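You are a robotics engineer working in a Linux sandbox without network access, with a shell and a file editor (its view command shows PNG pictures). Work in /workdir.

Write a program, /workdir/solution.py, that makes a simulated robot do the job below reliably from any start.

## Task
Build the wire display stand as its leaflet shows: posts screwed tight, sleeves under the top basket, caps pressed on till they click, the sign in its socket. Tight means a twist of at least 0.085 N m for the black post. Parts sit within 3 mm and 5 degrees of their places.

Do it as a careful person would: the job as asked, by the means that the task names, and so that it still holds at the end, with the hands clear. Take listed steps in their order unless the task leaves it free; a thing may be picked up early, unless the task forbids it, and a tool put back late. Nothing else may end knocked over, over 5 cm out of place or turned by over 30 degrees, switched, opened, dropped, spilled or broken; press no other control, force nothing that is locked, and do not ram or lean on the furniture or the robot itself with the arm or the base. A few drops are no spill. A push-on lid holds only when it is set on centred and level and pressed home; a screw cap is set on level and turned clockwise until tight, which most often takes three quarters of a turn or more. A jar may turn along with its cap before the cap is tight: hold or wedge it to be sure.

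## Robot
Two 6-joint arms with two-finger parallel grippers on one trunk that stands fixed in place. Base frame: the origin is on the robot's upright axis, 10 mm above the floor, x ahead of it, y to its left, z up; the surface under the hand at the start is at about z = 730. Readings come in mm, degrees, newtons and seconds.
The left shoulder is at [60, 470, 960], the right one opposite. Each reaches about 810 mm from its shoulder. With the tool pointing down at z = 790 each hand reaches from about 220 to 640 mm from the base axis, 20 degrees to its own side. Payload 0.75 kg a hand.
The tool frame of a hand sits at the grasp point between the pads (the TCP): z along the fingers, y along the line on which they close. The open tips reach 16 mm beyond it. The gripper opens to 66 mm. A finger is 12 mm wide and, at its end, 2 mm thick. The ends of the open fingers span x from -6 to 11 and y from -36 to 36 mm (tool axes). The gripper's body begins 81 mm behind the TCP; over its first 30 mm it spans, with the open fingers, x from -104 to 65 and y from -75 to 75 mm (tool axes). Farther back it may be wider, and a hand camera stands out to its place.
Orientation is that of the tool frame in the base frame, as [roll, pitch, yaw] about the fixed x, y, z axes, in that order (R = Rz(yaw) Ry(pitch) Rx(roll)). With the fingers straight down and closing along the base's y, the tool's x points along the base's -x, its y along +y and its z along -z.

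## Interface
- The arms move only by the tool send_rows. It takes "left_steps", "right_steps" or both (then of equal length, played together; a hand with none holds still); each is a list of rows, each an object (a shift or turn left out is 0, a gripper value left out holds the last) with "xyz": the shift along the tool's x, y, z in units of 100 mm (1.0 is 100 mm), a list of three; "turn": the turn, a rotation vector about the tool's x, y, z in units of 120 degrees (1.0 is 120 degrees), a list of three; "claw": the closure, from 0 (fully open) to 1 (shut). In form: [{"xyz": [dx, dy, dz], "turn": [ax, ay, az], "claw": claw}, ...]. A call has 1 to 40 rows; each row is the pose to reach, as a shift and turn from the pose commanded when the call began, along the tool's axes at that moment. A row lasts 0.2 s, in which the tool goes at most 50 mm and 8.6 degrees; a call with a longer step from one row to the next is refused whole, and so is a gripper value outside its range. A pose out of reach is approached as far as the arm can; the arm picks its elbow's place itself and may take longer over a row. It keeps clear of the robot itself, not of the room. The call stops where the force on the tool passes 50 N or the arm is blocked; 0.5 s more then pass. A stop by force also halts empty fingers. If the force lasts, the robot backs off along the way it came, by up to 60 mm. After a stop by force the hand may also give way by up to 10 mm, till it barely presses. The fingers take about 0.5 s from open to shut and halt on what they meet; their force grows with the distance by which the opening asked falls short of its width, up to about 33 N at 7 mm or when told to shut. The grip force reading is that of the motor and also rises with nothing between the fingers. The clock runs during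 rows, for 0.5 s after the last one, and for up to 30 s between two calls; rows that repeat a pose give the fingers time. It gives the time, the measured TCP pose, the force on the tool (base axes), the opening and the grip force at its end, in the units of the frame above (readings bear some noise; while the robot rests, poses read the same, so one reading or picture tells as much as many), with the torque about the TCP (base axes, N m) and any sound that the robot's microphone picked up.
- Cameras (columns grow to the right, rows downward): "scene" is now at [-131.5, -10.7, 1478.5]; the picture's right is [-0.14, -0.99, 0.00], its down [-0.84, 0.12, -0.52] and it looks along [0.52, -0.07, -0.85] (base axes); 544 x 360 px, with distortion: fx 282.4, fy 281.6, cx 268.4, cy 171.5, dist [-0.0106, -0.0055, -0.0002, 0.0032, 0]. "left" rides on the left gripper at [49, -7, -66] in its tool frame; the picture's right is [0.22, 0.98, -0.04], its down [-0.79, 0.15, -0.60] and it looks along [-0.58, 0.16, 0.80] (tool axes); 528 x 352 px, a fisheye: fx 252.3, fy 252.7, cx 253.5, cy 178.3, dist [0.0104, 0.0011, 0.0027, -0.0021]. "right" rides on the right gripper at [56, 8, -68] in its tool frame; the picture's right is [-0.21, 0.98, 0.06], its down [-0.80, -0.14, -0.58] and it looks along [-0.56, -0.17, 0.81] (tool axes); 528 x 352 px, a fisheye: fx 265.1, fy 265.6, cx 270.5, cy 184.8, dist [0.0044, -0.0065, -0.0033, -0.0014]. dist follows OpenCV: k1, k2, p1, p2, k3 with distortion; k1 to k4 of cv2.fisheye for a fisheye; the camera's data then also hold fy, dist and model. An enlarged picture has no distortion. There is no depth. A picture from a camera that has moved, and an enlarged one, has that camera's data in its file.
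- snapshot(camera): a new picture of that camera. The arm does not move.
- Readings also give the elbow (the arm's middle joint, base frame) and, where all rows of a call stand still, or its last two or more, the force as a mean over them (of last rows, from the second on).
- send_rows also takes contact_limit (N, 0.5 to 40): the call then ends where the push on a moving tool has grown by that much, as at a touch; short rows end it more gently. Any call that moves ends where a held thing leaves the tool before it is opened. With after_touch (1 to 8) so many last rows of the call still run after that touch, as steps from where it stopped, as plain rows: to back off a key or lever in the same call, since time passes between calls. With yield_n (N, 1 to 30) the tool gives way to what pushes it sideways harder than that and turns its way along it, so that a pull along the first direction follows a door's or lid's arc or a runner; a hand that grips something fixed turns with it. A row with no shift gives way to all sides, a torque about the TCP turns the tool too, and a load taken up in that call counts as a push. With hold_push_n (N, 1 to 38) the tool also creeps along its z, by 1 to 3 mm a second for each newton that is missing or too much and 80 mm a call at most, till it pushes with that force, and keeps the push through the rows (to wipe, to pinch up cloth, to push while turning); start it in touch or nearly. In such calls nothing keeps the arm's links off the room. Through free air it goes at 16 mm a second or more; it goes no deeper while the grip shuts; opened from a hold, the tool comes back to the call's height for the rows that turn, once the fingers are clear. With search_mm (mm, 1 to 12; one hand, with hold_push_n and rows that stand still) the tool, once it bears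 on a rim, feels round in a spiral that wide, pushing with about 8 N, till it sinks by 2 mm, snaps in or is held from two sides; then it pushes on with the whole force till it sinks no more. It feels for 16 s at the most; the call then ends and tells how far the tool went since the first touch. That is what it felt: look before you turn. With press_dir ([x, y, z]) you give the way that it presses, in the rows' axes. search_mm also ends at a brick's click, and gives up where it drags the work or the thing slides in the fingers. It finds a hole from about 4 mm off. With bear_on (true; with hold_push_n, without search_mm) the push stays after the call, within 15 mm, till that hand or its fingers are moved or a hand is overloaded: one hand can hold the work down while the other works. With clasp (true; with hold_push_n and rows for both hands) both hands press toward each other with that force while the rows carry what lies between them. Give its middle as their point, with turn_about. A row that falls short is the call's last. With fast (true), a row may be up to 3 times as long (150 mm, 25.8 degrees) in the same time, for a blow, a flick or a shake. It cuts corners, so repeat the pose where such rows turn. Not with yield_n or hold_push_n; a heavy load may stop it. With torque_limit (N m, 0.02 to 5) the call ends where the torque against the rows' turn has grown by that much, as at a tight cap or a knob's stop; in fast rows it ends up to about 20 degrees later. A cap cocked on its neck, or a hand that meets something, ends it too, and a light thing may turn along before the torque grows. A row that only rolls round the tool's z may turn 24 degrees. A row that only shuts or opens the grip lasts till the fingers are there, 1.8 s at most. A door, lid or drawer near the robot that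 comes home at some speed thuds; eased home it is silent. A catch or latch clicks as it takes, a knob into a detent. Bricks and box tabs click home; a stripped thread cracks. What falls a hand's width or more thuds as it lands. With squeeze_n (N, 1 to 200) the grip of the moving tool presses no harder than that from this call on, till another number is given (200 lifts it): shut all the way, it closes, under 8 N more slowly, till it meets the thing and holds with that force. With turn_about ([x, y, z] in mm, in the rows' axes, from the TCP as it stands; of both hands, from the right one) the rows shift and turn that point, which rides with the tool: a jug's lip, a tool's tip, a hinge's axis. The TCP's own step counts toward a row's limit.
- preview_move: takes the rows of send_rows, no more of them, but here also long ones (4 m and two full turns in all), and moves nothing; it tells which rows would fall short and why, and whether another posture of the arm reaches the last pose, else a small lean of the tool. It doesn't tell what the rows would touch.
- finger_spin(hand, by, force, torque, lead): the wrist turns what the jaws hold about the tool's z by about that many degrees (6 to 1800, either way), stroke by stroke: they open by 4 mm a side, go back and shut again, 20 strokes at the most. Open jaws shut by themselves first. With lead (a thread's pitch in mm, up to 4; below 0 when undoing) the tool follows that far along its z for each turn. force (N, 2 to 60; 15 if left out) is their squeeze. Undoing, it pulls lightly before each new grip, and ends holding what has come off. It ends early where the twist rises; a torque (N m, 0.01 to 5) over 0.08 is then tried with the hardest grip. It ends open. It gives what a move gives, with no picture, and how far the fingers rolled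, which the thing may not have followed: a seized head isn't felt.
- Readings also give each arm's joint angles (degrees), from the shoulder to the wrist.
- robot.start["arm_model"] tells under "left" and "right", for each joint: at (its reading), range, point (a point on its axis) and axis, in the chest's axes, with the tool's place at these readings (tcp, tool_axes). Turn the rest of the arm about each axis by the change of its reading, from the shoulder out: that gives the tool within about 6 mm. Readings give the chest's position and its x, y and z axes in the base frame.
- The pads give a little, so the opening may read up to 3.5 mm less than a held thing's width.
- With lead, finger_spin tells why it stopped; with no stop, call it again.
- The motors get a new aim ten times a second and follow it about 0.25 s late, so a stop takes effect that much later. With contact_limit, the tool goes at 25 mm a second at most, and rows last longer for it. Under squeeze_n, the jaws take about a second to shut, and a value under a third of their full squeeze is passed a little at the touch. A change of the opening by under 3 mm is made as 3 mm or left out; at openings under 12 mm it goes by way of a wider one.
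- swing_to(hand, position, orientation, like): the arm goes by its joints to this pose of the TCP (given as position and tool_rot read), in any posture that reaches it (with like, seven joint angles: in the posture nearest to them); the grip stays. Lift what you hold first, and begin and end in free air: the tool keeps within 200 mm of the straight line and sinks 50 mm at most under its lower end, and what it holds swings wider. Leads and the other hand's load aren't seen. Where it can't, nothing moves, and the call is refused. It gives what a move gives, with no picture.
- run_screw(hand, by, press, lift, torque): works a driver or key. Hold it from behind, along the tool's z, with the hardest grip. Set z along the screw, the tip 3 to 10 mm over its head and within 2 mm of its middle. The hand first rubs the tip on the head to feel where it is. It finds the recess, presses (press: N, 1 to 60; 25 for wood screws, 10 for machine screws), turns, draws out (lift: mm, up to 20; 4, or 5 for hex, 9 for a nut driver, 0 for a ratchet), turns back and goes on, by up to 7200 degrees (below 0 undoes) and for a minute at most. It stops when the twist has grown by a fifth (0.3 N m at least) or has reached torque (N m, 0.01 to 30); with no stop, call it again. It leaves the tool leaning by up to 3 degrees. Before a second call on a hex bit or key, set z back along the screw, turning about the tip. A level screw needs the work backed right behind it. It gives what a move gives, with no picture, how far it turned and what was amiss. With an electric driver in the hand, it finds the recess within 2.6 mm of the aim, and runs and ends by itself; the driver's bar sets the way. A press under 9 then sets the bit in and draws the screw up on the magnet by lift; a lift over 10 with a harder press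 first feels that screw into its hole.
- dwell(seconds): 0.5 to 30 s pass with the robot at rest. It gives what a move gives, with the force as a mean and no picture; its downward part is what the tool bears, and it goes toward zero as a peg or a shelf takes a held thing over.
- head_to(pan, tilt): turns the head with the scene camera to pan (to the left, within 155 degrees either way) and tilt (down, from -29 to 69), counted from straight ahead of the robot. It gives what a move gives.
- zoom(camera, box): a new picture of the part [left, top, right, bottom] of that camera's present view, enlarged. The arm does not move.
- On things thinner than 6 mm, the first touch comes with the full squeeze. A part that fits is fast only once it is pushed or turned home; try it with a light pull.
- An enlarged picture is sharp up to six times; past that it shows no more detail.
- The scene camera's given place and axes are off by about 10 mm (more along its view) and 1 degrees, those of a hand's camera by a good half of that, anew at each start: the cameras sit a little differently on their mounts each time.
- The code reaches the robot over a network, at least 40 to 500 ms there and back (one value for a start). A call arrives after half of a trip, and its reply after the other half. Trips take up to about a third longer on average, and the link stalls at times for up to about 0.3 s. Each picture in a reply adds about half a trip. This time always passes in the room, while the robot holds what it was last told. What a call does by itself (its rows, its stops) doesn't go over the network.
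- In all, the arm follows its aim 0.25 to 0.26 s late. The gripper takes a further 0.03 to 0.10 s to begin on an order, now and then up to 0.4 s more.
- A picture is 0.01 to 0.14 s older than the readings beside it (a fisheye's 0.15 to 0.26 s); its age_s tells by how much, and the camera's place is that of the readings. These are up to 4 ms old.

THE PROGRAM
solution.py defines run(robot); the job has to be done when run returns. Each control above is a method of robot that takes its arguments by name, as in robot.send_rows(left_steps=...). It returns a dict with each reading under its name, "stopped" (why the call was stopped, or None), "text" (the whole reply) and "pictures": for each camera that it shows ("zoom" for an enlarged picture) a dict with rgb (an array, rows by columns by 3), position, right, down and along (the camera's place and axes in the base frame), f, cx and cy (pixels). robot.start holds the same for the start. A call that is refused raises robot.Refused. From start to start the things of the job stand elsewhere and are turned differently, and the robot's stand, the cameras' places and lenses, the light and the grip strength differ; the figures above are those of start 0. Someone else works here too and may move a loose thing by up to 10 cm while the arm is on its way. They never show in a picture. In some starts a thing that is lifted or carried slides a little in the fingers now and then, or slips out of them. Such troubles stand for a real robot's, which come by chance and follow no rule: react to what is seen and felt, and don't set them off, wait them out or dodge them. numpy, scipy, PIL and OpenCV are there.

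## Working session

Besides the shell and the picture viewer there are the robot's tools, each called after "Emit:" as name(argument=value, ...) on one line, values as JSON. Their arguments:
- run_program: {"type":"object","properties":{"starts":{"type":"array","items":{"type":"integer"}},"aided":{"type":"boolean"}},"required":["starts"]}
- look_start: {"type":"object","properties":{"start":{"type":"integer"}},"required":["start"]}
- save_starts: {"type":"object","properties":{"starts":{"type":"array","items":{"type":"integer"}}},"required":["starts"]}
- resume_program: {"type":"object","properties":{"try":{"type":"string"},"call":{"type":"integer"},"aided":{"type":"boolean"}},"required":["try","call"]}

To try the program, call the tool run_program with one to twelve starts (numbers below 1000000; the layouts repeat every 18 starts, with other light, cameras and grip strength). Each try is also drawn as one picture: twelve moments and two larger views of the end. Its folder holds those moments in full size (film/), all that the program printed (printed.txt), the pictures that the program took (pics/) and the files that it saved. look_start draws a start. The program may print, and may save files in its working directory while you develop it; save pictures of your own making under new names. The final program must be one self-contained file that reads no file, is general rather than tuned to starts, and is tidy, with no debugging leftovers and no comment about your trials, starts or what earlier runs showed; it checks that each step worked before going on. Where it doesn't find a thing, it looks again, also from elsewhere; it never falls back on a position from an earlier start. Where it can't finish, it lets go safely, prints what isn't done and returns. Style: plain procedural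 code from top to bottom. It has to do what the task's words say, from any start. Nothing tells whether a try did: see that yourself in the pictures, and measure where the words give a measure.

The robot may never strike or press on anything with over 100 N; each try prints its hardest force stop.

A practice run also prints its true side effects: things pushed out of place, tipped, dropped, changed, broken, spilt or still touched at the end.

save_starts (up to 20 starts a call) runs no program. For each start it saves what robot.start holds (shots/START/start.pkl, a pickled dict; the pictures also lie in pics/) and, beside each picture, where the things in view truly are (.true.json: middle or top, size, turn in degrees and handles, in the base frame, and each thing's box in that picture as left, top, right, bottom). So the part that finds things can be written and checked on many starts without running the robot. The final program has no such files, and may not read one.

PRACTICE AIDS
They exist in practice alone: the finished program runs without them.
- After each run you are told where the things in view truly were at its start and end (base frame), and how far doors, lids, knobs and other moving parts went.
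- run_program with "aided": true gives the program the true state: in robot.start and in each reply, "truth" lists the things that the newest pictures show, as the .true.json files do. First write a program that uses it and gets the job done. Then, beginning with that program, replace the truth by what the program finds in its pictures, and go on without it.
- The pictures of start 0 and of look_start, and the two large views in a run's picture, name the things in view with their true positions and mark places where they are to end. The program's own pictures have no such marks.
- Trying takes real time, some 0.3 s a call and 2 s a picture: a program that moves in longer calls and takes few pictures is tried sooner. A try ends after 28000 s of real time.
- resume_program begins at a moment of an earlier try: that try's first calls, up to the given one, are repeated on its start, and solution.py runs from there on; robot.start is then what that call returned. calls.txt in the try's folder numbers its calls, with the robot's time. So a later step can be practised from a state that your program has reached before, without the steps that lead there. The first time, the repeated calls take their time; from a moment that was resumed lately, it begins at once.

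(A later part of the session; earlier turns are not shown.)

```bash
cd /workdir; cat src/skills.py src/steps.py src/start.py exp/main.py mk.py
```

```text
# ---------------------------------------------------------------- measuring things close to the hands

def set_pose(job, thing, frame):
    """Note a thing's new pose; the parts that are on the base go along with it."""
    if thing is job["base"]:
        for part in job["things"]:
            if part["state"] in ("parked", "placed", "fitted") and part is not thing:
                part["pose"] = frame @ inverse(thing["pose"]) @ part["pose"]
        if thing["state"] == "fitted":
            job["work"] = frame
    thing["pose"] = frame


def unsettle(thing, degrees, millimetres, about=None):
    """Allow for a thing having turned and shifted a little, in its own axes or in the given ones."""
    thing["doubt"] = thing["doubt"] + doubt_of(degrees, millimetres, np.eye(4) if about is None else inverse(about) @ thing["pose"])


def is_good(fit):
    return fit["share"] > 0.42 and fit["count"] > 20


def fits_of(job, pics, thing):
    """Fit a thing to each picture. If one of them shows it badly, see whether it has slipped or been pushed."""
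    tries = []
    for degrees, millimetres in ((0.7, 0.6), (4.0, 3.0)) if thing["state"] == "held" else ((0.08, 0.5), (0.8, 2.5)):
        unsettle(thing, degrees, millimetres, pics[0]["tool"])
        if tries and thing["kind"] in WANTED and thing["state"] != "held":
            unsettle(thing, 8.0 if thing["kind"] in ("sleeve", "cap") else 2.0, 1.0)
        fits = [measure(job, pic, thing, thing["doubt"] + (j > 0) * doubt_of(0.25, 1.2, inverse(pic["pose"]) @ thing["pose"]))
                for j, pic in enumerate(pics)]
        tries.append((sum(fit["share"] for fit in fits) - 0.12 * len(tries), fits, thing["doubt"]))
        if all(fit["share"] > 0.75 or not fit["count"] for fit in fits):
            break
    _, fits, thing["doubt"] = max(tries, key=lambda one: one[0])
    return fits


def observe(job, pics, things):
    """Fit things to pictures; all cameras but the first may be a little off. Tells which things were seen."""
    cameras = [np.linalg.inv(doubt_of(0.25, 1.2)) * (1 if j else 1e4) for j in range(len(pics))]
    fits = [fits_of(job, pics, thing) for thing in things]
    normal = block_diag(*[np.linalg.inv(thing["doubt"]) for thing in things], *cameras)
    pull, seen = np.zeros(len(normal)), np.zeros(len(things), bool)
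    for j, pic in enumerate(pics):
        for i, thing in enumerate(things):
            frame, fit = inverse(pic["pose"]) @ thing["pose"], fits[i][j]
            change = inverse(thing["pose"]) @ fit["pose"]
            note(job, "  fit", pic["n"], thing["kind"], fit["share"], int(fit["count"]), vector_of(change[:3, :3]), change[:3, 3])  #dev
            if is_good(fit):
                slopes = np.zeros((6, len(normal)))
                slopes[:, 6 * i:][:, :6], slopes[:, 6 * (len(things) + j):][:, :6] = np.eye(6), -motion_in(frame)
                told = np.linalg.inv(4 * np.linalg.inv(fit["told"] + 1e-4 * np.eye(6)) + doubt_of(0.03, 0.1))
                normal += slopes.T @ told @ slopes
                error = np.append(vector_of(change[:3, :3]), change[:3, 3])
                pull += slopes.T @ told @ error
                seen[i] = True
    doubt = np.linalg.inv(normal)
    for i, (thing, step) in enumerate(zip(things, (doubt @ pull).reshape(-1, 6))):
        set_pose(job, thing, thing["pose"] @ pose(rot_of(step[:3]), step[3:]))
        thing["doubt"] = doubt[6 * i:, 6 * i:][:6, :6]
        for hand in HANDS:
            if job[hand]["load"] is thing:
                thing["held"] = inverse(true_tool(job, hand)) @ thing["pose"]
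    return seen


def look(job, hands, things, points):
    """Measure things in new pictures, enlarged round the given points."""
    pics = [take_picture(job, hand, points) for hand in hands]
    for hand in HANDS:
        if job[hand]["load"]:
            job[hand]["load"]["pose"] = true_tool(job, hand) @ job[hand]["load"]["held"]
    return observe(job, pics, things)


def inspect(job, hand, things):
    """Turn a hand's camera on some things and measure them. Tells whether all were seen."""
    points = np.vstack([outer_points(job, thing) for thing in things])
    face(job, hand, points.mean(0), np.array([130, 170, 220, 300]) + length(np.ptp(points, axis=0)) / 3, ignore=things)
    return look(job, [hand], things, points).all()


def around(frame, *half):
    return apply(frame, grid(*[(-size, size) for size in half]))


# ---------------------------------------------------------------- taking things and setting them down

THICKNESS = {"post": 15.9, "sleeve": 21.2, "cap": 21.6, "sign": 3.8, "base": 3.6, "basket": 3.6}


def check_grip(job, hand):
    thing, width = job[hand]["load"], job[hand]["width"]
    expected = THICKNESS[thing["kind"]] * job["scale"]
    if not max(expected - 4, 1.0) < width < expected + 3:
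        raise Trouble("the %s hand does not hold the %s as it should (%.1f mm)" % (hand, thing["kind"], width))


def slide_to(job, hand, tool, step=5.0):
    if not glide(job, hand, tool, step):
        raise Trouble("the %s hand was stopped" % hand)


def pose_above(job, hand, tool, least):
    """The tool's pose lifted as far as is easy, and at least by the given height if the arm can."""
    tools = shift(np.outer(least + np.array([30, 20, 10, 0, -5, -10]), UP)) @ tool
    q = joints_for(hand, tools)
    if np.isnan(q).all():
        raise Trouble("the %s hand cannot reach far enough" % hand)
    easy = (q[:, 2] > 30) & (clearance(job, hand, q, hand_balls(job, hand), obstacles(job)) > 6)
    return tools[np.argmax((easy | (np.arange(6) > 2)) & ~np.isnan(q[:, 0]))]


def come_above(job, hand, tool, least):
    travel(job, hand, joints_for(hand, pose_above(job, hand, tool, least)))


def rise(job, hand, least):
    """Lift a hand straight up from its work, leaning it a little if it must."""
    tool = true_tool(job, hand)
    try:
        goal = pose_above(job, hand, tool, least)
    except Trouble:
        goal = shift(least * UP) @ tool
    slide_to(job, hand, goal, 6.0)


def close_in(job, hand, thing, tool, lift):
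    """Bring open fingers down round a thing, looking on the way. Returns the tool's pose, fitted to the thing."""
    pads = pads_of(thing["kind"])
    spot, yaw = apply(inverse(thing["pose"]) @ tool, pads), yaw_of(thing["pose"])
    come_above(job, hand, tool, lift)
    for height in (0.9 * LIFT[thing["kind"]], 0.0):
        if not look(job, [hand], [thing], outer_points(job, thing))[0] and not height:
            raise Trouble("the %s is not where it was" % thing["kind"])
        turn = rot_z(0.0 if thing["kind"] in ROUND else yaw_of(thing["pose"]) - yaw)
        goal = pose(turn @ tool[:3, :3], apply(thing["pose"], spot)) @ shift(-pads)
        if height:
            slide_to(job, hand, shift(height * UP) @ goal)
    settle(job, hand, shift(0.85 * LIFT[thing["kind"]] * UP) @ goal, pads, 2.0, 5.0)
    slide_to(job, hand, goal, 4.0)
    gap = settle(job, hand, goal, pads, 1.2)
    note(job, "close in", thing["kind"], gap)  #dev
    if length(gap) > 3.5:
        raise Trouble("the %s hand does not get round the %s" % (hand, thing["kind"]))
    return goal


def grip(job, hand, thing, goal):
    """Shut the fingers on a thing, and note how it should now lie between them."""
    pads = pads_of(thing["kind"])
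    off = (apply(inverse(true_tool(job, hand)) @ goal, pads) - pads) * [1, 0, 1]
    set_grip(job, hand, 0.0)
    held = shift(off - pads) @ inverse(goal) @ thing["pose"]
    squared = rot_of(np.degrees(np.cross(held[:3, 2], unit(held[:3, 2] * [1, thing["kind"] not in WANTED, 1]))))
    thing.update(state="held", held=pose(squared, pads) @ held)
    thing["doubt"] = doubt_of((1.0, 2.0, 1.0), (1.2, 0.7, 1.2), shift(-pads) @ thing["held"])
    job[hand]["load"] = thing
    note(job, "grip", hand, thing["kind"], job[hand]["width"], off)  #dev
    check_grip(job, hand)


def take_hold(job, hand, thing, tool):
    park(job, OTHER[hand])
    set_grip(job, hand, OPENING[thing["kind"]])
    unsettle(thing, (2.5, 2.5, 1.5) if thing["kind"] in WANTED else (0.5, 0.5, 1.0), (3, 3, 1.5))
    grip(job, hand, thing, close_in(job, hand, thing, tool, lift_of(job, thing["kind"], thing["pose"])))


def take(job, hand, thing, tool):
    lift = lift_of(job, thing["kind"], thing["pose"])
    take_hold(job, hand, thing, tool)
    rise(job, hand, lift)
    check_grip(job, hand)


def let_go(job, hand, state):
    thing = job[hand]["load"]
    set_pose(job, thing, true_tool(job, hand) @ thing["held"])
    thing["state"] = state
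    job[hand]["load"] = None
    set_grip(job, hand, OPENING[thing["kind"]])


def pass_on(job, plan):
    """Hand the load to the other hand, if the plan says so."""
    giver = plan["hand"]
    if plan["giver"] is None:
        return
    taker, thing = OTHER[giver], job[giver]["load"]
    kind = thing["kind"]
    park(job, taker)
    set_grip(job, taker, OPENING[kind])
    travel(job, giver, joints_for(giver, plan["giver"]))
    settle(job, giver, plan["giver"], within=2.0, height=2.0)
    check_grip(job, giver)
    thing["pose"] = plan["giver"] @ thing["held"]
    unsettle(thing, 2.5, 2.0, plan["giver"])
    goal = close_in(job, taker, thing, plan["taker"], LIFT[kind])
    if set_grip(job, taker, 0.0) < 1.0:
        raise Trouble("the %s hand missed the %s" % (taker, kind))
    let_go(job, giver, "held")
    grip(job, taker, thing, goal)
    slide_to(job, giver, shift(LIFT[kind] * UP) @ true_tool(job, giver))
    check_grip(job, taker)


def stance_for(job, hand, frame, lift, prisms):
    """The twin of a pose in which the hand can best leave its load."""
    thing = job[hand]["load"]
    twins = frame @ twins_of(thing["kind"])
    costs = stance_costs(job, hand, thing["kind"], twins, thing["held"], lift - 8, prisms, -3.0)
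    if costs.min() == np.inf:
        raise Trouble("the %s hand cannot set the %s down as it holds it" % (hand, thing["kind"]))
    return twins[costs.argmin()]


def put(job, hand, spot):
    """Set the load down on the table and see where it stands."""
    thing = job[hand]["load"]
    kind = thing["kind"]
    park(job, OTHER[hand])
    if kind in ROUND:
        look(job, [hand], [thing], outer_points(job, dict(thing, pose=true_tool(job, hand) @ thing["held"])))
    spot = stance_for(job, hand, spot, LIFT[kind], obstacles(job))
    tool = spot @ inverse(thing["held"])
    come_above(job, hand, tool, LIFT[kind])
    check_grip(job, hand)
    slide_to(job, hand, shift(16 * UP) @ tool)
    settle(job, hand, shift(15 * UP) @ tool, within=2.0, height=4.0)
    glide(job, hand, shift(-1.5 * UP) @ tool, 2.5, learn=False)
    let_go(job, hand, "loose")
    rise(job, hand, LIFT[kind])
    thing.update(pose=spot, doubt=doubt_of((1.0, 1.0, 2.0), (3, 3, 1.5)))
    if not look(job, [hand], [thing], outer_points(job, thing))[0]:
        raise Trouble("the %s does not stand where it was put" % kind)


# ---------------------------------------------------------------- putting parts on the stand

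PROBE = {"post": 6.0, "sleeve": 6.0, "cap": 5.0, "basket": 8.0, "sign": 5.0}
SEARCH_STEP = {"post": 1.2, "sleeve": 1.0, "cap": 0.8, "basket": 1.5, "sign": 0.4}
LEVER = {"basket": 1.5, "sign": 0.15}


def watch(job, hand, target, distances):
    """Bring a hand's camera to see the other hand's work from the side. Tells whether it found a place."""
    set_grip(job, hand, FULL_OPENING)
    q, cameras = viewpoints(job, hand, target, distances, (-60, -30, 0, 30, 60), 18.0, job["things"])
    if not len(q):
        return False
    worker = OTHER[hand]
    sight = np.linspace(target + 22 * unit(cameras - target), cameras, 24, axis=1)
    balls = placed_balls(true_tool(job, worker), hand_balls(job, worker, job[worker]["width"]))
    blocked = np.minimum((length(sight[:, :, None] - balls[:, :3]) - balls[:, 3]).min((1, 2)),
                         ball_gaps(np.insert(sight[:, 2:], 3, 0.0, axis=-1), obstacles(job)).min(-1))
    ways = unit(cameras - target)
    own_way = unit(apply(true_tool(job, worker) @ job[worker]["mount"], ORIGIN) - target)
    cost = (length(cameras - target) / 80 + np.maximum(14 - blocked, 0) / 4 + 2 * (ways @ own_way) ** 2
            + 6 * (ways[:, 2] - 0.6) ** 2 + posture_cost(q) / 4)
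    travel(job, hand, q[cost.argmin()])
    return True


def insert(job, hand, corner=0):
    """Lower the load onto its seat: at each rim line it up by sight, feel whether it sinks, and try close by till it does."""
    thing = job[hand]["load"]
    kind = thing["kind"]
    base, job["heard"] = job["basket" if kind == "sign" else "base"], ""
    rims = np.array([ENTRY[kind]] + [SLEEVE_TOP - FLANGE] * (kind == "basket")) * job["scale"]
    park(job, OTHER[hand])
    look(job, [hand], [thing], outer_points(job, dict(thing, pose=true_tool(job, hand) @ thing["held"])))
    prisms = obstacles(job) if kind == "post" else later_obstacles(job, kind, (), corner if kind in ROUND else None)
    place = inverse(base["pose"]) @ stance_for(job, hand, seat(job, kind, corner), rims[0] + LOOK_GAP, prisms)

    def tool_at(height, aside=(0, 0)):
        return base["pose"] @ shift([*aside, height]) @ place @ inverse(thing["held"])

    def offset():
        return apply(inverse(base["pose"]) @ true_tool(job, hand) @ thing["held"], ORIGIN) - place[:3, 3]

    def see():
        size = {"basket": (120, 70, 25), "sign": (45, 10, 40), "post": (25, 25, 60)}.get(kind, (18, 18, 45))
        if not look(job, eyes, [thing, base], around(base["pose"] @ place @ shift(rims[0] * UP), *size)).all():
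            raise Trouble("the %s or the stand is not to be seen where it should be" % kind)

    def sinks(rim, aside):
        check_grip(job, hand)
        see()
        mouth = thing["held"][:3, 3]
        glide(job, hand, tool_at(rim + 3.5, aside), 3.0, mouth)
        if kind not in ROUND:
            see()
        settle(job, hand, tool_at(rim + 3, aside), mouth, 0.5 * SEARCH_STEP[kind], 1.5, 8, LEVER.get(kind, 0.0))
        before = offset() - rim * UP  #dev
        nudge(job, hand, pose_gap(tool_at(rim - PROBE[kind], aside), true_tool(job, hand), mouth), mouth, LEVER.get(kind, 0.0), False, 4)
        note(job, "probe", kind, attempt, before, offset() - rim * UP, job[hand]["force"])  #dev
        if offset()[2] < rim - 0.5 * PROBE[kind]:
            see()
            note(job, "seen", offset() - rim * UP, pose_gap(thing["pose"], base["pose"] @ place)[3:])  #dev
        return offset()[2] < rim - 0.5 * PROBE[kind] and length(offset()[:2]) < 5

    come_above(job, hand, tool_at(rims[0]), LOOK_GAP)
    distances = (260, 300, 340) if kind == "basket" else (130, 160, 200, 250, 300)
    eyes = [hand] + [OTHER[hand]] * watch(job, OTHER[hand], apply(base["pose"] @ place, rims[0] * UP), distances)
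    unsettle(base, (0.2, 0.2, 0.7), (2, 2, 1))
    see()
    glide(job, hand, tool_at(rims[0] + LOOK_GAP - 3), 3.0)
    for rim in rims:
        for attempt in range(14):
            aside = SEARCH_STEP[kind] * np.sqrt(max(attempt - 2, 0)) * rot_z(137.5 * attempt)[:2, 0]
            if sinks(rim, aside):
                break
            glide(job, hand, shift((rim + 10 - offset()[2]) * UP) @ true_tool(job, hand), 4.0, learn=False)
        else:
            raise Trouble("the %s does not go onto its seat" % kind)
    if kind not in ("post", "cap"):
        glide(job, hand, tool_at(-1, aside), 2.5, thing["held"][:3, 3], learn=False)
        note(job, "down", offset(), job[hand]["force"])  #dev
    let_go(job, hand, "placed")
    thing["corner"] = corner
    rise(job, hand, max(LIFT[kind] - 14, rims[0]) + 10)
    thing["doubt"] = doubt_of(1.5, (1.0, 1.0, 2.0))
    unsettle(base, (0.1, 0.1, 0.5), (1.5, 1.5, 0.5))
    see()
    note(job, "placed", kind, seat_error(job, thing))  #dev


def seat_error(job, thing):
    """How far a part stands beside and above its seat, and how far it leans."""
    frame = inverse(seat(job, thing["kind"], thing["corner"])) @ thing["pose"]
    return np.array([length(frame[:2, 3]), frame[2, 3], tilt_of(frame)])


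def nearer_hand(job, corner):
    hand = HANDS[np.argmin([length(seat(job, "cap", corner)[:3, 3] - SHOULDER[hand]) for hand in HANDS])]
    park(job, OTHER[hand])
    return hand


def roll(job, hand, degrees, step, **options):
    """Turn the hand about its fingers, clockwise as it looks. Tells whether it went all the way."""
    turns = np.linspace(0, SIDE[hand] * degrees, 1 + int(np.ceil(abs(degrees) / step + 1e-9)))[1:]
    return play(job, hand, job[hand]["aim"] + np.outer(turns, np.eye(6)[5]), **options)


def screw_in(job, post):
    """Turn a post down its stud, stroke by stroke, till it takes well over the twist that is asked."""
    hand, base = nearer_hand(job, post["corner"]), job["base"]
    pads = UP * PAD_DEPTH["post"]

    def grasp():
        return upright_over(hand, seat(job, "post", post["corner"]) @ shift(UP * (GRASP_HEIGHT["post"] * job["scale"] + 2))) @ shift(-pads)

    set_grip(job, hand, 30.0)
    come_above(job, hand, grasp(), 30.0)
    for stroke in range(10):
        unsettle(base, (0.1, 0.1, 1.0), (1.5, 1.5, 0.7), post["pose"])
        if not look(job, [hand], [base], outer_points(job, base))[0] and not stroke:
            raise Trouble("the stand is not where it was")
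        if not stroke:
            settle(job, hand, shift(27 * UP) @ grasp(), pads, 2.5, 5.0)
            slide_to(job, hand, grasp(), 4.0)
        roll(job, hand, -138 - SIDE[hand] * job[hand]["q"][5], 22.0)
        gap = settle(job, hand, pose(true_tool(job, hand)[:3, :3], grasp()[:3, 3]), within=1.0, height=2.0)
        if not 0.7 < set_grip(job, hand, 0.0) / THICKNESS["post"] / job["scale"] < 1.15:
            raise Trouble("the post is not between the fingers")
        free = roll(job, hand, 270, 6.9, torque_limit=0.08)
        twists = [job[hand]["torque"][2]]
        for _ in range(0 if free else 5):
            roll(job, hand, 2.5, 1.0)
            twists.append(job[hand]["torque"][2])
            if min(twists[-2:]) > 0.17:
                break
        note(job, "stroke", stroke, gap, free, job[hand]["q"][5], np.array(twists), pose_gap(grasp(), true_tool(job, hand))[:3])  #dev
        set_grip(job, hand, 28.0)
        if not free and np.sort(twists)[-2] > 0.14:
            break
    else:
        raise Trouble("the post does not get tight")
    rise(job, hand, 30.0)
    unsettle(base, (0.1, 0.1, 2.5), (1.5, 1.5, 0.5), post["pose"])
    post.update(pose=seat(job, "post", post["corner"]) @ shift(UP), doubt=doubt_of(0.5, (1.5, 1.5, 2.0)))
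    roll(job, hand, -SIDE[hand] * job[hand]["q"][5] + 0.1, 22.0)
    seen = look(job, [hand], [post, base], around(post["pose"] @ shift(45 * UP), 30, 30, 100))
    note(job, "screwed", seen, seat_error(job, post))  #dev


def press_home(job, cap):
    """Press a cap with the shut fingertips, harder and harder, till it clicks."""
    hand, base = nearer_hand(job, cap["corner"]), job["base"]
    tips = np.array([2.5, 0.0, 16.0])

    def tool_at(gap):
        upright = pose(base["pose"][:3, :3], apply(cap["pose"], UP * (16 * job["scale"] + gap)))
        return upright_over(hand, upright) @ shift(-tips)

    come_above(job, hand, tool_at(0), 14.0)
    unsettle(base, (0.1, 0.1, 0.5), (1.5, 1.5, 1.0))
    unsettle(cap, 0.5, 1.2)
    if not look(job, [hand], [cap, base], around(cap["pose"], 35, 35, 35))[0]:
        raise Trouble("the cap is not on its post")
    set_grip(job, hand, 0.0)
    slide_to(job, hand, tool_at(4), 3.0)
    settle(job, hand, tool_at(3), tips, 1.0)
    glide(job, hand, tool_at(-1), 1.5, tips, learn=False)
    touch, q = job[hand]["aim"], true_joints(job, hand)
    for force in (10, 16, 22, 28, 34, 40, 46, 52):
        job[hand]["push"] = force
        done = play(job, hand, np.linspace(job[hand]["aim"], command_for(job, hand, q, np.eye(6)[1]), 4)[1:])
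        clicked = "snap" in job["heard"] or "click" in job["heard"]
        note(job, "press", force, pose_gap(true_tool(job, hand), tool_at(0), tips)[:3], job[hand]["force"], clicked)  #dev
        if clicked or not done:
            break
    job[hand]["push"] = 0.0
    play(job, hand, np.linspace(job[hand]["aim"], touch, 6)[1:])
    rise(job, hand, 25.0)
    set_grip(job, hand, OPENING["cap"])
    cap.update(pose=seat(job, "cap", cap["corner"]) @ shift(UP), doubt=doubt_of(1.0, (1.5, 1.5, 3.0)))
    seen = look(job, [hand], [cap, base], around(cap["pose"], 35, 35, 35))
    note(job, "pressed", seen, seat_error(job, cap))  #dev


# ---------------------------------------------------------------- the steps of the job

CORNER_ORDER = (0, 3, 1, 2)


def relay(job, thing, plan):
    if plan["cost"] == np.inf:
        raise Trouble("no hand can move the %s as it has to" % thing["kind"])
    take(job, plan["hand"], thing, plan["tool"])
    put(job, plan["hand"], plan["spot"])


def park_basket(job):
    """The basket lies where the hands reach best, so it is laid across the base till its turn comes."""
    relay(job, job["basket"], plan_parking(job))
    job["basket"]["state"] = "parked"
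    job["parking"] = inverse(job["base"]["pose"]) @ job["basket"]["pose"]


def clear_way(job):
    """Move the small parts that the base would meet on its way or cover at its work place."""
    path = plan_slide(job, obstacles(job, things_of(job, "base", "basket", "sleeve", "cap")))["path"]
    swept = [one for frame in path[::2] for one in thing_prisms(job, "basket", frame)]
    for kind in ("sleeve", "cap"):
        for part, corner, _ in pairings(job, kind, CORNER_ORDER):
            now, later = (least_costs(job, kind, part["pose"], prisms).min()
                          for prisms in (obstacles(job, [part]), later_obstacles(job, kind, [part])))
            if later > now + RELAY_COST or ball_gaps(placed_balls(part["pose"], thing_balls(job, kind)), swept).min() < 8:
                note(job, "clear", kind, part["pose"][:3, 3])  #dev
                relay(job, part, plan_relay(job, part, seat_costs(job, kind, corner), swept))


def slide_base(job):
    """Slide the base to its work place; at that reach it is too heavy to lift."""
    base, basket = job["base"], job["basket"]
    plan = plan_slide(job, obstacles(job, [base, basket]))
    if plan["cost"] == np.inf:
        raise Trouble("the base cannot be slid to its work place")
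    hand = plan["hand"]
    take_hold(job, hand, base, plan["tool"])
    joints = [true_joints(job, hand)]
    for tool in plan["path"][1:] @ inverse(base["held"]):
        tool[2, 3] = true_tool(job, hand)[2, 3] + 1.0
        joints += straight_joints(hand, joints[-1], tool, 8.0)
    if not follow(job, hand, joints[1:], learn=False):
        raise Trouble("the base is stuck")
    settle(job, hand, tool, within=2.0, height=3.0)
    check_grip(job, hand)
    let_go(job, hand, "loose")
    rise(job, hand, LIFT["base"])
    unsettle(base, (0.3, 0.3, 3.0), (4, 6, 2))
    basket["doubt"] = doubt_of((0.5, 0.5, 10.0), (12, 12, 1.5))
    if not inspect(job, hand, [base, basket]):
        raise Trouble("the base is not where it was slid to")
    note(job, "slid", pose_gap(job["work"], base["pose"]), pose_gap(base["pose"] @ job["parking"], basket["pose"]))  #dev
    if length(apply(base["pose"], CORNERS) - apply(job["work"], CORNERS)).max() > 12:
        raise Trouble("the base has not come to its work place")
    base["state"] = "fitted"
    job.update(work=base["pose"], parking=inverse(base["pose"]) @ basket["pose"])
    studs = placed_balls(base["pose"], np.insert(CORNERS + UP * STUD_FOOT, 3, 0.0, axis=1) * job["scale"])
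    if ball_gaps(studs, thing_prisms(job, "basket", basket["pose"])).min() < 32:
        park_basket(job)


def lay_out_parts(job):
    """Move the small parts that could not be carried to the stand from where they are."""
    for kind in ("sleeve", "cap"):
        for part, corner, cost in pairings(job, kind, CORNER_ORDER):
            if cost > 1.5 * RELAY_COST:
                plan = plan_relay(job, part, seat_costs(job, kind, corner))
                note(job, "lay out", kind, corner, cost, plan["cost"])  #dev
                if plan["cost"] < cost - 2:
                    relay(job, part, plan)


def fetch(job, kind, corner):
    """Get a part for this corner in hand, by way of a spot on the table or the other hand if need be."""
    if kind in ROUND:
        done = [part["corner"] for part in things_of(job, kind) if part["state"] == "fitted"]
        thing = next(part for part, k, _ in pairings(job, kind, [k for k in CORNER_ORDER if k not in done]) if k == corner)
    else:
        thing = things_of(job, kind)[0]
    onward = seat_costs(job, kind, corner if kind in ROUND else None)
    for _ in range(3):
        now = obstacles(job, [thing])
        plan = plan_fetch(job, thing, onward, now, now if kind == "sign" else None)
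        note(job, "fetch", kind, corner, plan["hand"], plan["cost"], 180 - tilt_of(plan["tool"]))  #dev
        if plan["cost"] < np.inf:
            take(job, plan["hand"], thing, plan["tool"])
            pass_on(job, plan)
            return
        if kind not in ("sleeve", "cap"):
            break
        relay(job, thing, plan_relay(job, thing, onward))
    raise Trouble("no hand can bring the %s to the stand" % kind)


def in_state(job, kind, state):
    return [thing for thing in things_of(job, kind) if thing["state"] == state]


def fit_part(job, kind, corner=0):
    if not in_state(job, kind, "placed"):
        if not in_state(job, kind, "held"):
            fetch(job, kind, corner)
            mark(job, "has-%s%d" % (kind, corner))  #dev
        insert(job, next(hand for hand in HANDS if job[hand]["load"]), corner)
        mark(job, "on-%s%d" % (kind, corner))  #dev
    thing = in_state(job, kind, "placed")[0]
    if kind == "post":
        screw_in(job, thing)
    if kind == "cap":
        press_home(job, thing)
    thing.update(state="fitted", pose=seat(job, kind, corner) if kind in ROUND else thing["pose"])


def new_job(robot):
    job = {"robot": robot, "things": [], "views": [], "surveyed": False, "corner": shift([290.0, -200.0, 0.0])}
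    for hand in HANDS:
        job[hand] = {"way": np.zeros(6), "sag": np.zeros(6), "friction": np.zeros(6), "load": None}
    note_readings(job, robot.start)
    for hand in HANDS:
        pic = robot.start["pictures"][hand]
        axes = Rotation.from_matrix(np.array([pic["right"], pic["down"], pic["along"]]).T).as_matrix()
        job[hand].update(lens=pic, told_mount=inverse(job[hand]["read"]) @ pose(axes, pic["position"]))
    for kind in ("base", "basket"):
        job[kind] = new_thing(job, kind, np.eye(4))
    unknowns = np.zeros(len(FIRST_DOUBT))
    unknowns[[FIRST_UNKNOWN["scale"], FIRST_UNKNOWN["table"]]] = 0.96, 738.0
    use_unknowns(job, unknowns)
    return job


STEPS = ([("cal", calibrate), ("survey", survey), ("place", choose_work_place), ("park", park_basket), ("clear", clear_way), ("base", slide_base), ("layout", lay_out_parts)]
         + [("%s%d" % (kind, corner), lambda job, kind=kind, corner=corner: fit_part(job, kind, corner))
            for kind in ("post", "sleeve", "basket", "cap", "sign") for corner in (CORNER_ORDER if kind in ROUND else (0,))])


def run(robot):
    names = [name for name, _ in STEPS]; first = 0
    if RESUME:
        key = min(RESUME, key=lambda k: abs(k[0] - robot.start["t"]) + np.abs(np.array(k[1:]) - (list(robot.start["left_position"]) + list(robot.start["right_position"]))).sum())
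        name, blob = RESUME[key]
        job = thaw(robot, base64.b64decode(blob)); note_readings(job, robot.start)
        for t in job["things"]: t.setdefault("doubt", doubt_of(0.3, 1.0))
        if "board" not in job:
            b = [p for p in job['clutter'] if abs(p[-1] - job['table'] - BOARD_TOP) < .01][0]; job['board'] = pose(rot_z(angle_of(b[3], b[2])), [b[0], b[1], 0]), np.array(b[4:6])
        first = names.index(name.split("-")[-1]) + ("-" not in name)
    else:
        job = new_job(robot)
        for hand in HANDS:
            swing(job, hand, PARKED)
    for name, step in STEPS[first:names.index(LAST) + 1]:
        step(job); mark(job, name)
"""mk.py LAST [run:mark ...]  -> builds solution.py (dev) and prints the resume arguments"""
import sys,pickle,base64,subprocess,re
last=sys.argv[1]; R={}
for a in sys.argv[2:]:
    run,m=a.split(':'); n,blob=pickle.load(open(f'runs/{run}/extra.pkl','rb'))['marks'][m]
    log=pickle.load(open(f'runs/{run}/log.pkl','rb')); r=[x[3] for x in log if x[0]<=n and 'left_position' in x[3]][-1]
    total=max(int(l.split()[0].rstrip('.:')) for l in open(f'runs/{run}/calls.txt') if re.match(r'\s*\d+',l))
    import zlib; j=pickle.loads(zlib.decompress(blob)); j.pop('inland',0); blob=zlib.compress(pickle.dumps(j))
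    R[(r['t'],*r['left_position'],*r['right_position'])]=(m,base64.b64encode(blob).decode())
    print(run,'call',total-log[-1][0]+n)
open('tmp/cfg.py','w').write('\nLAST = %r\nRESUME = %r\n'%(last,R))
subprocess.run(['./build.sh','tmp/cfg.py','exp/main.py'])
```

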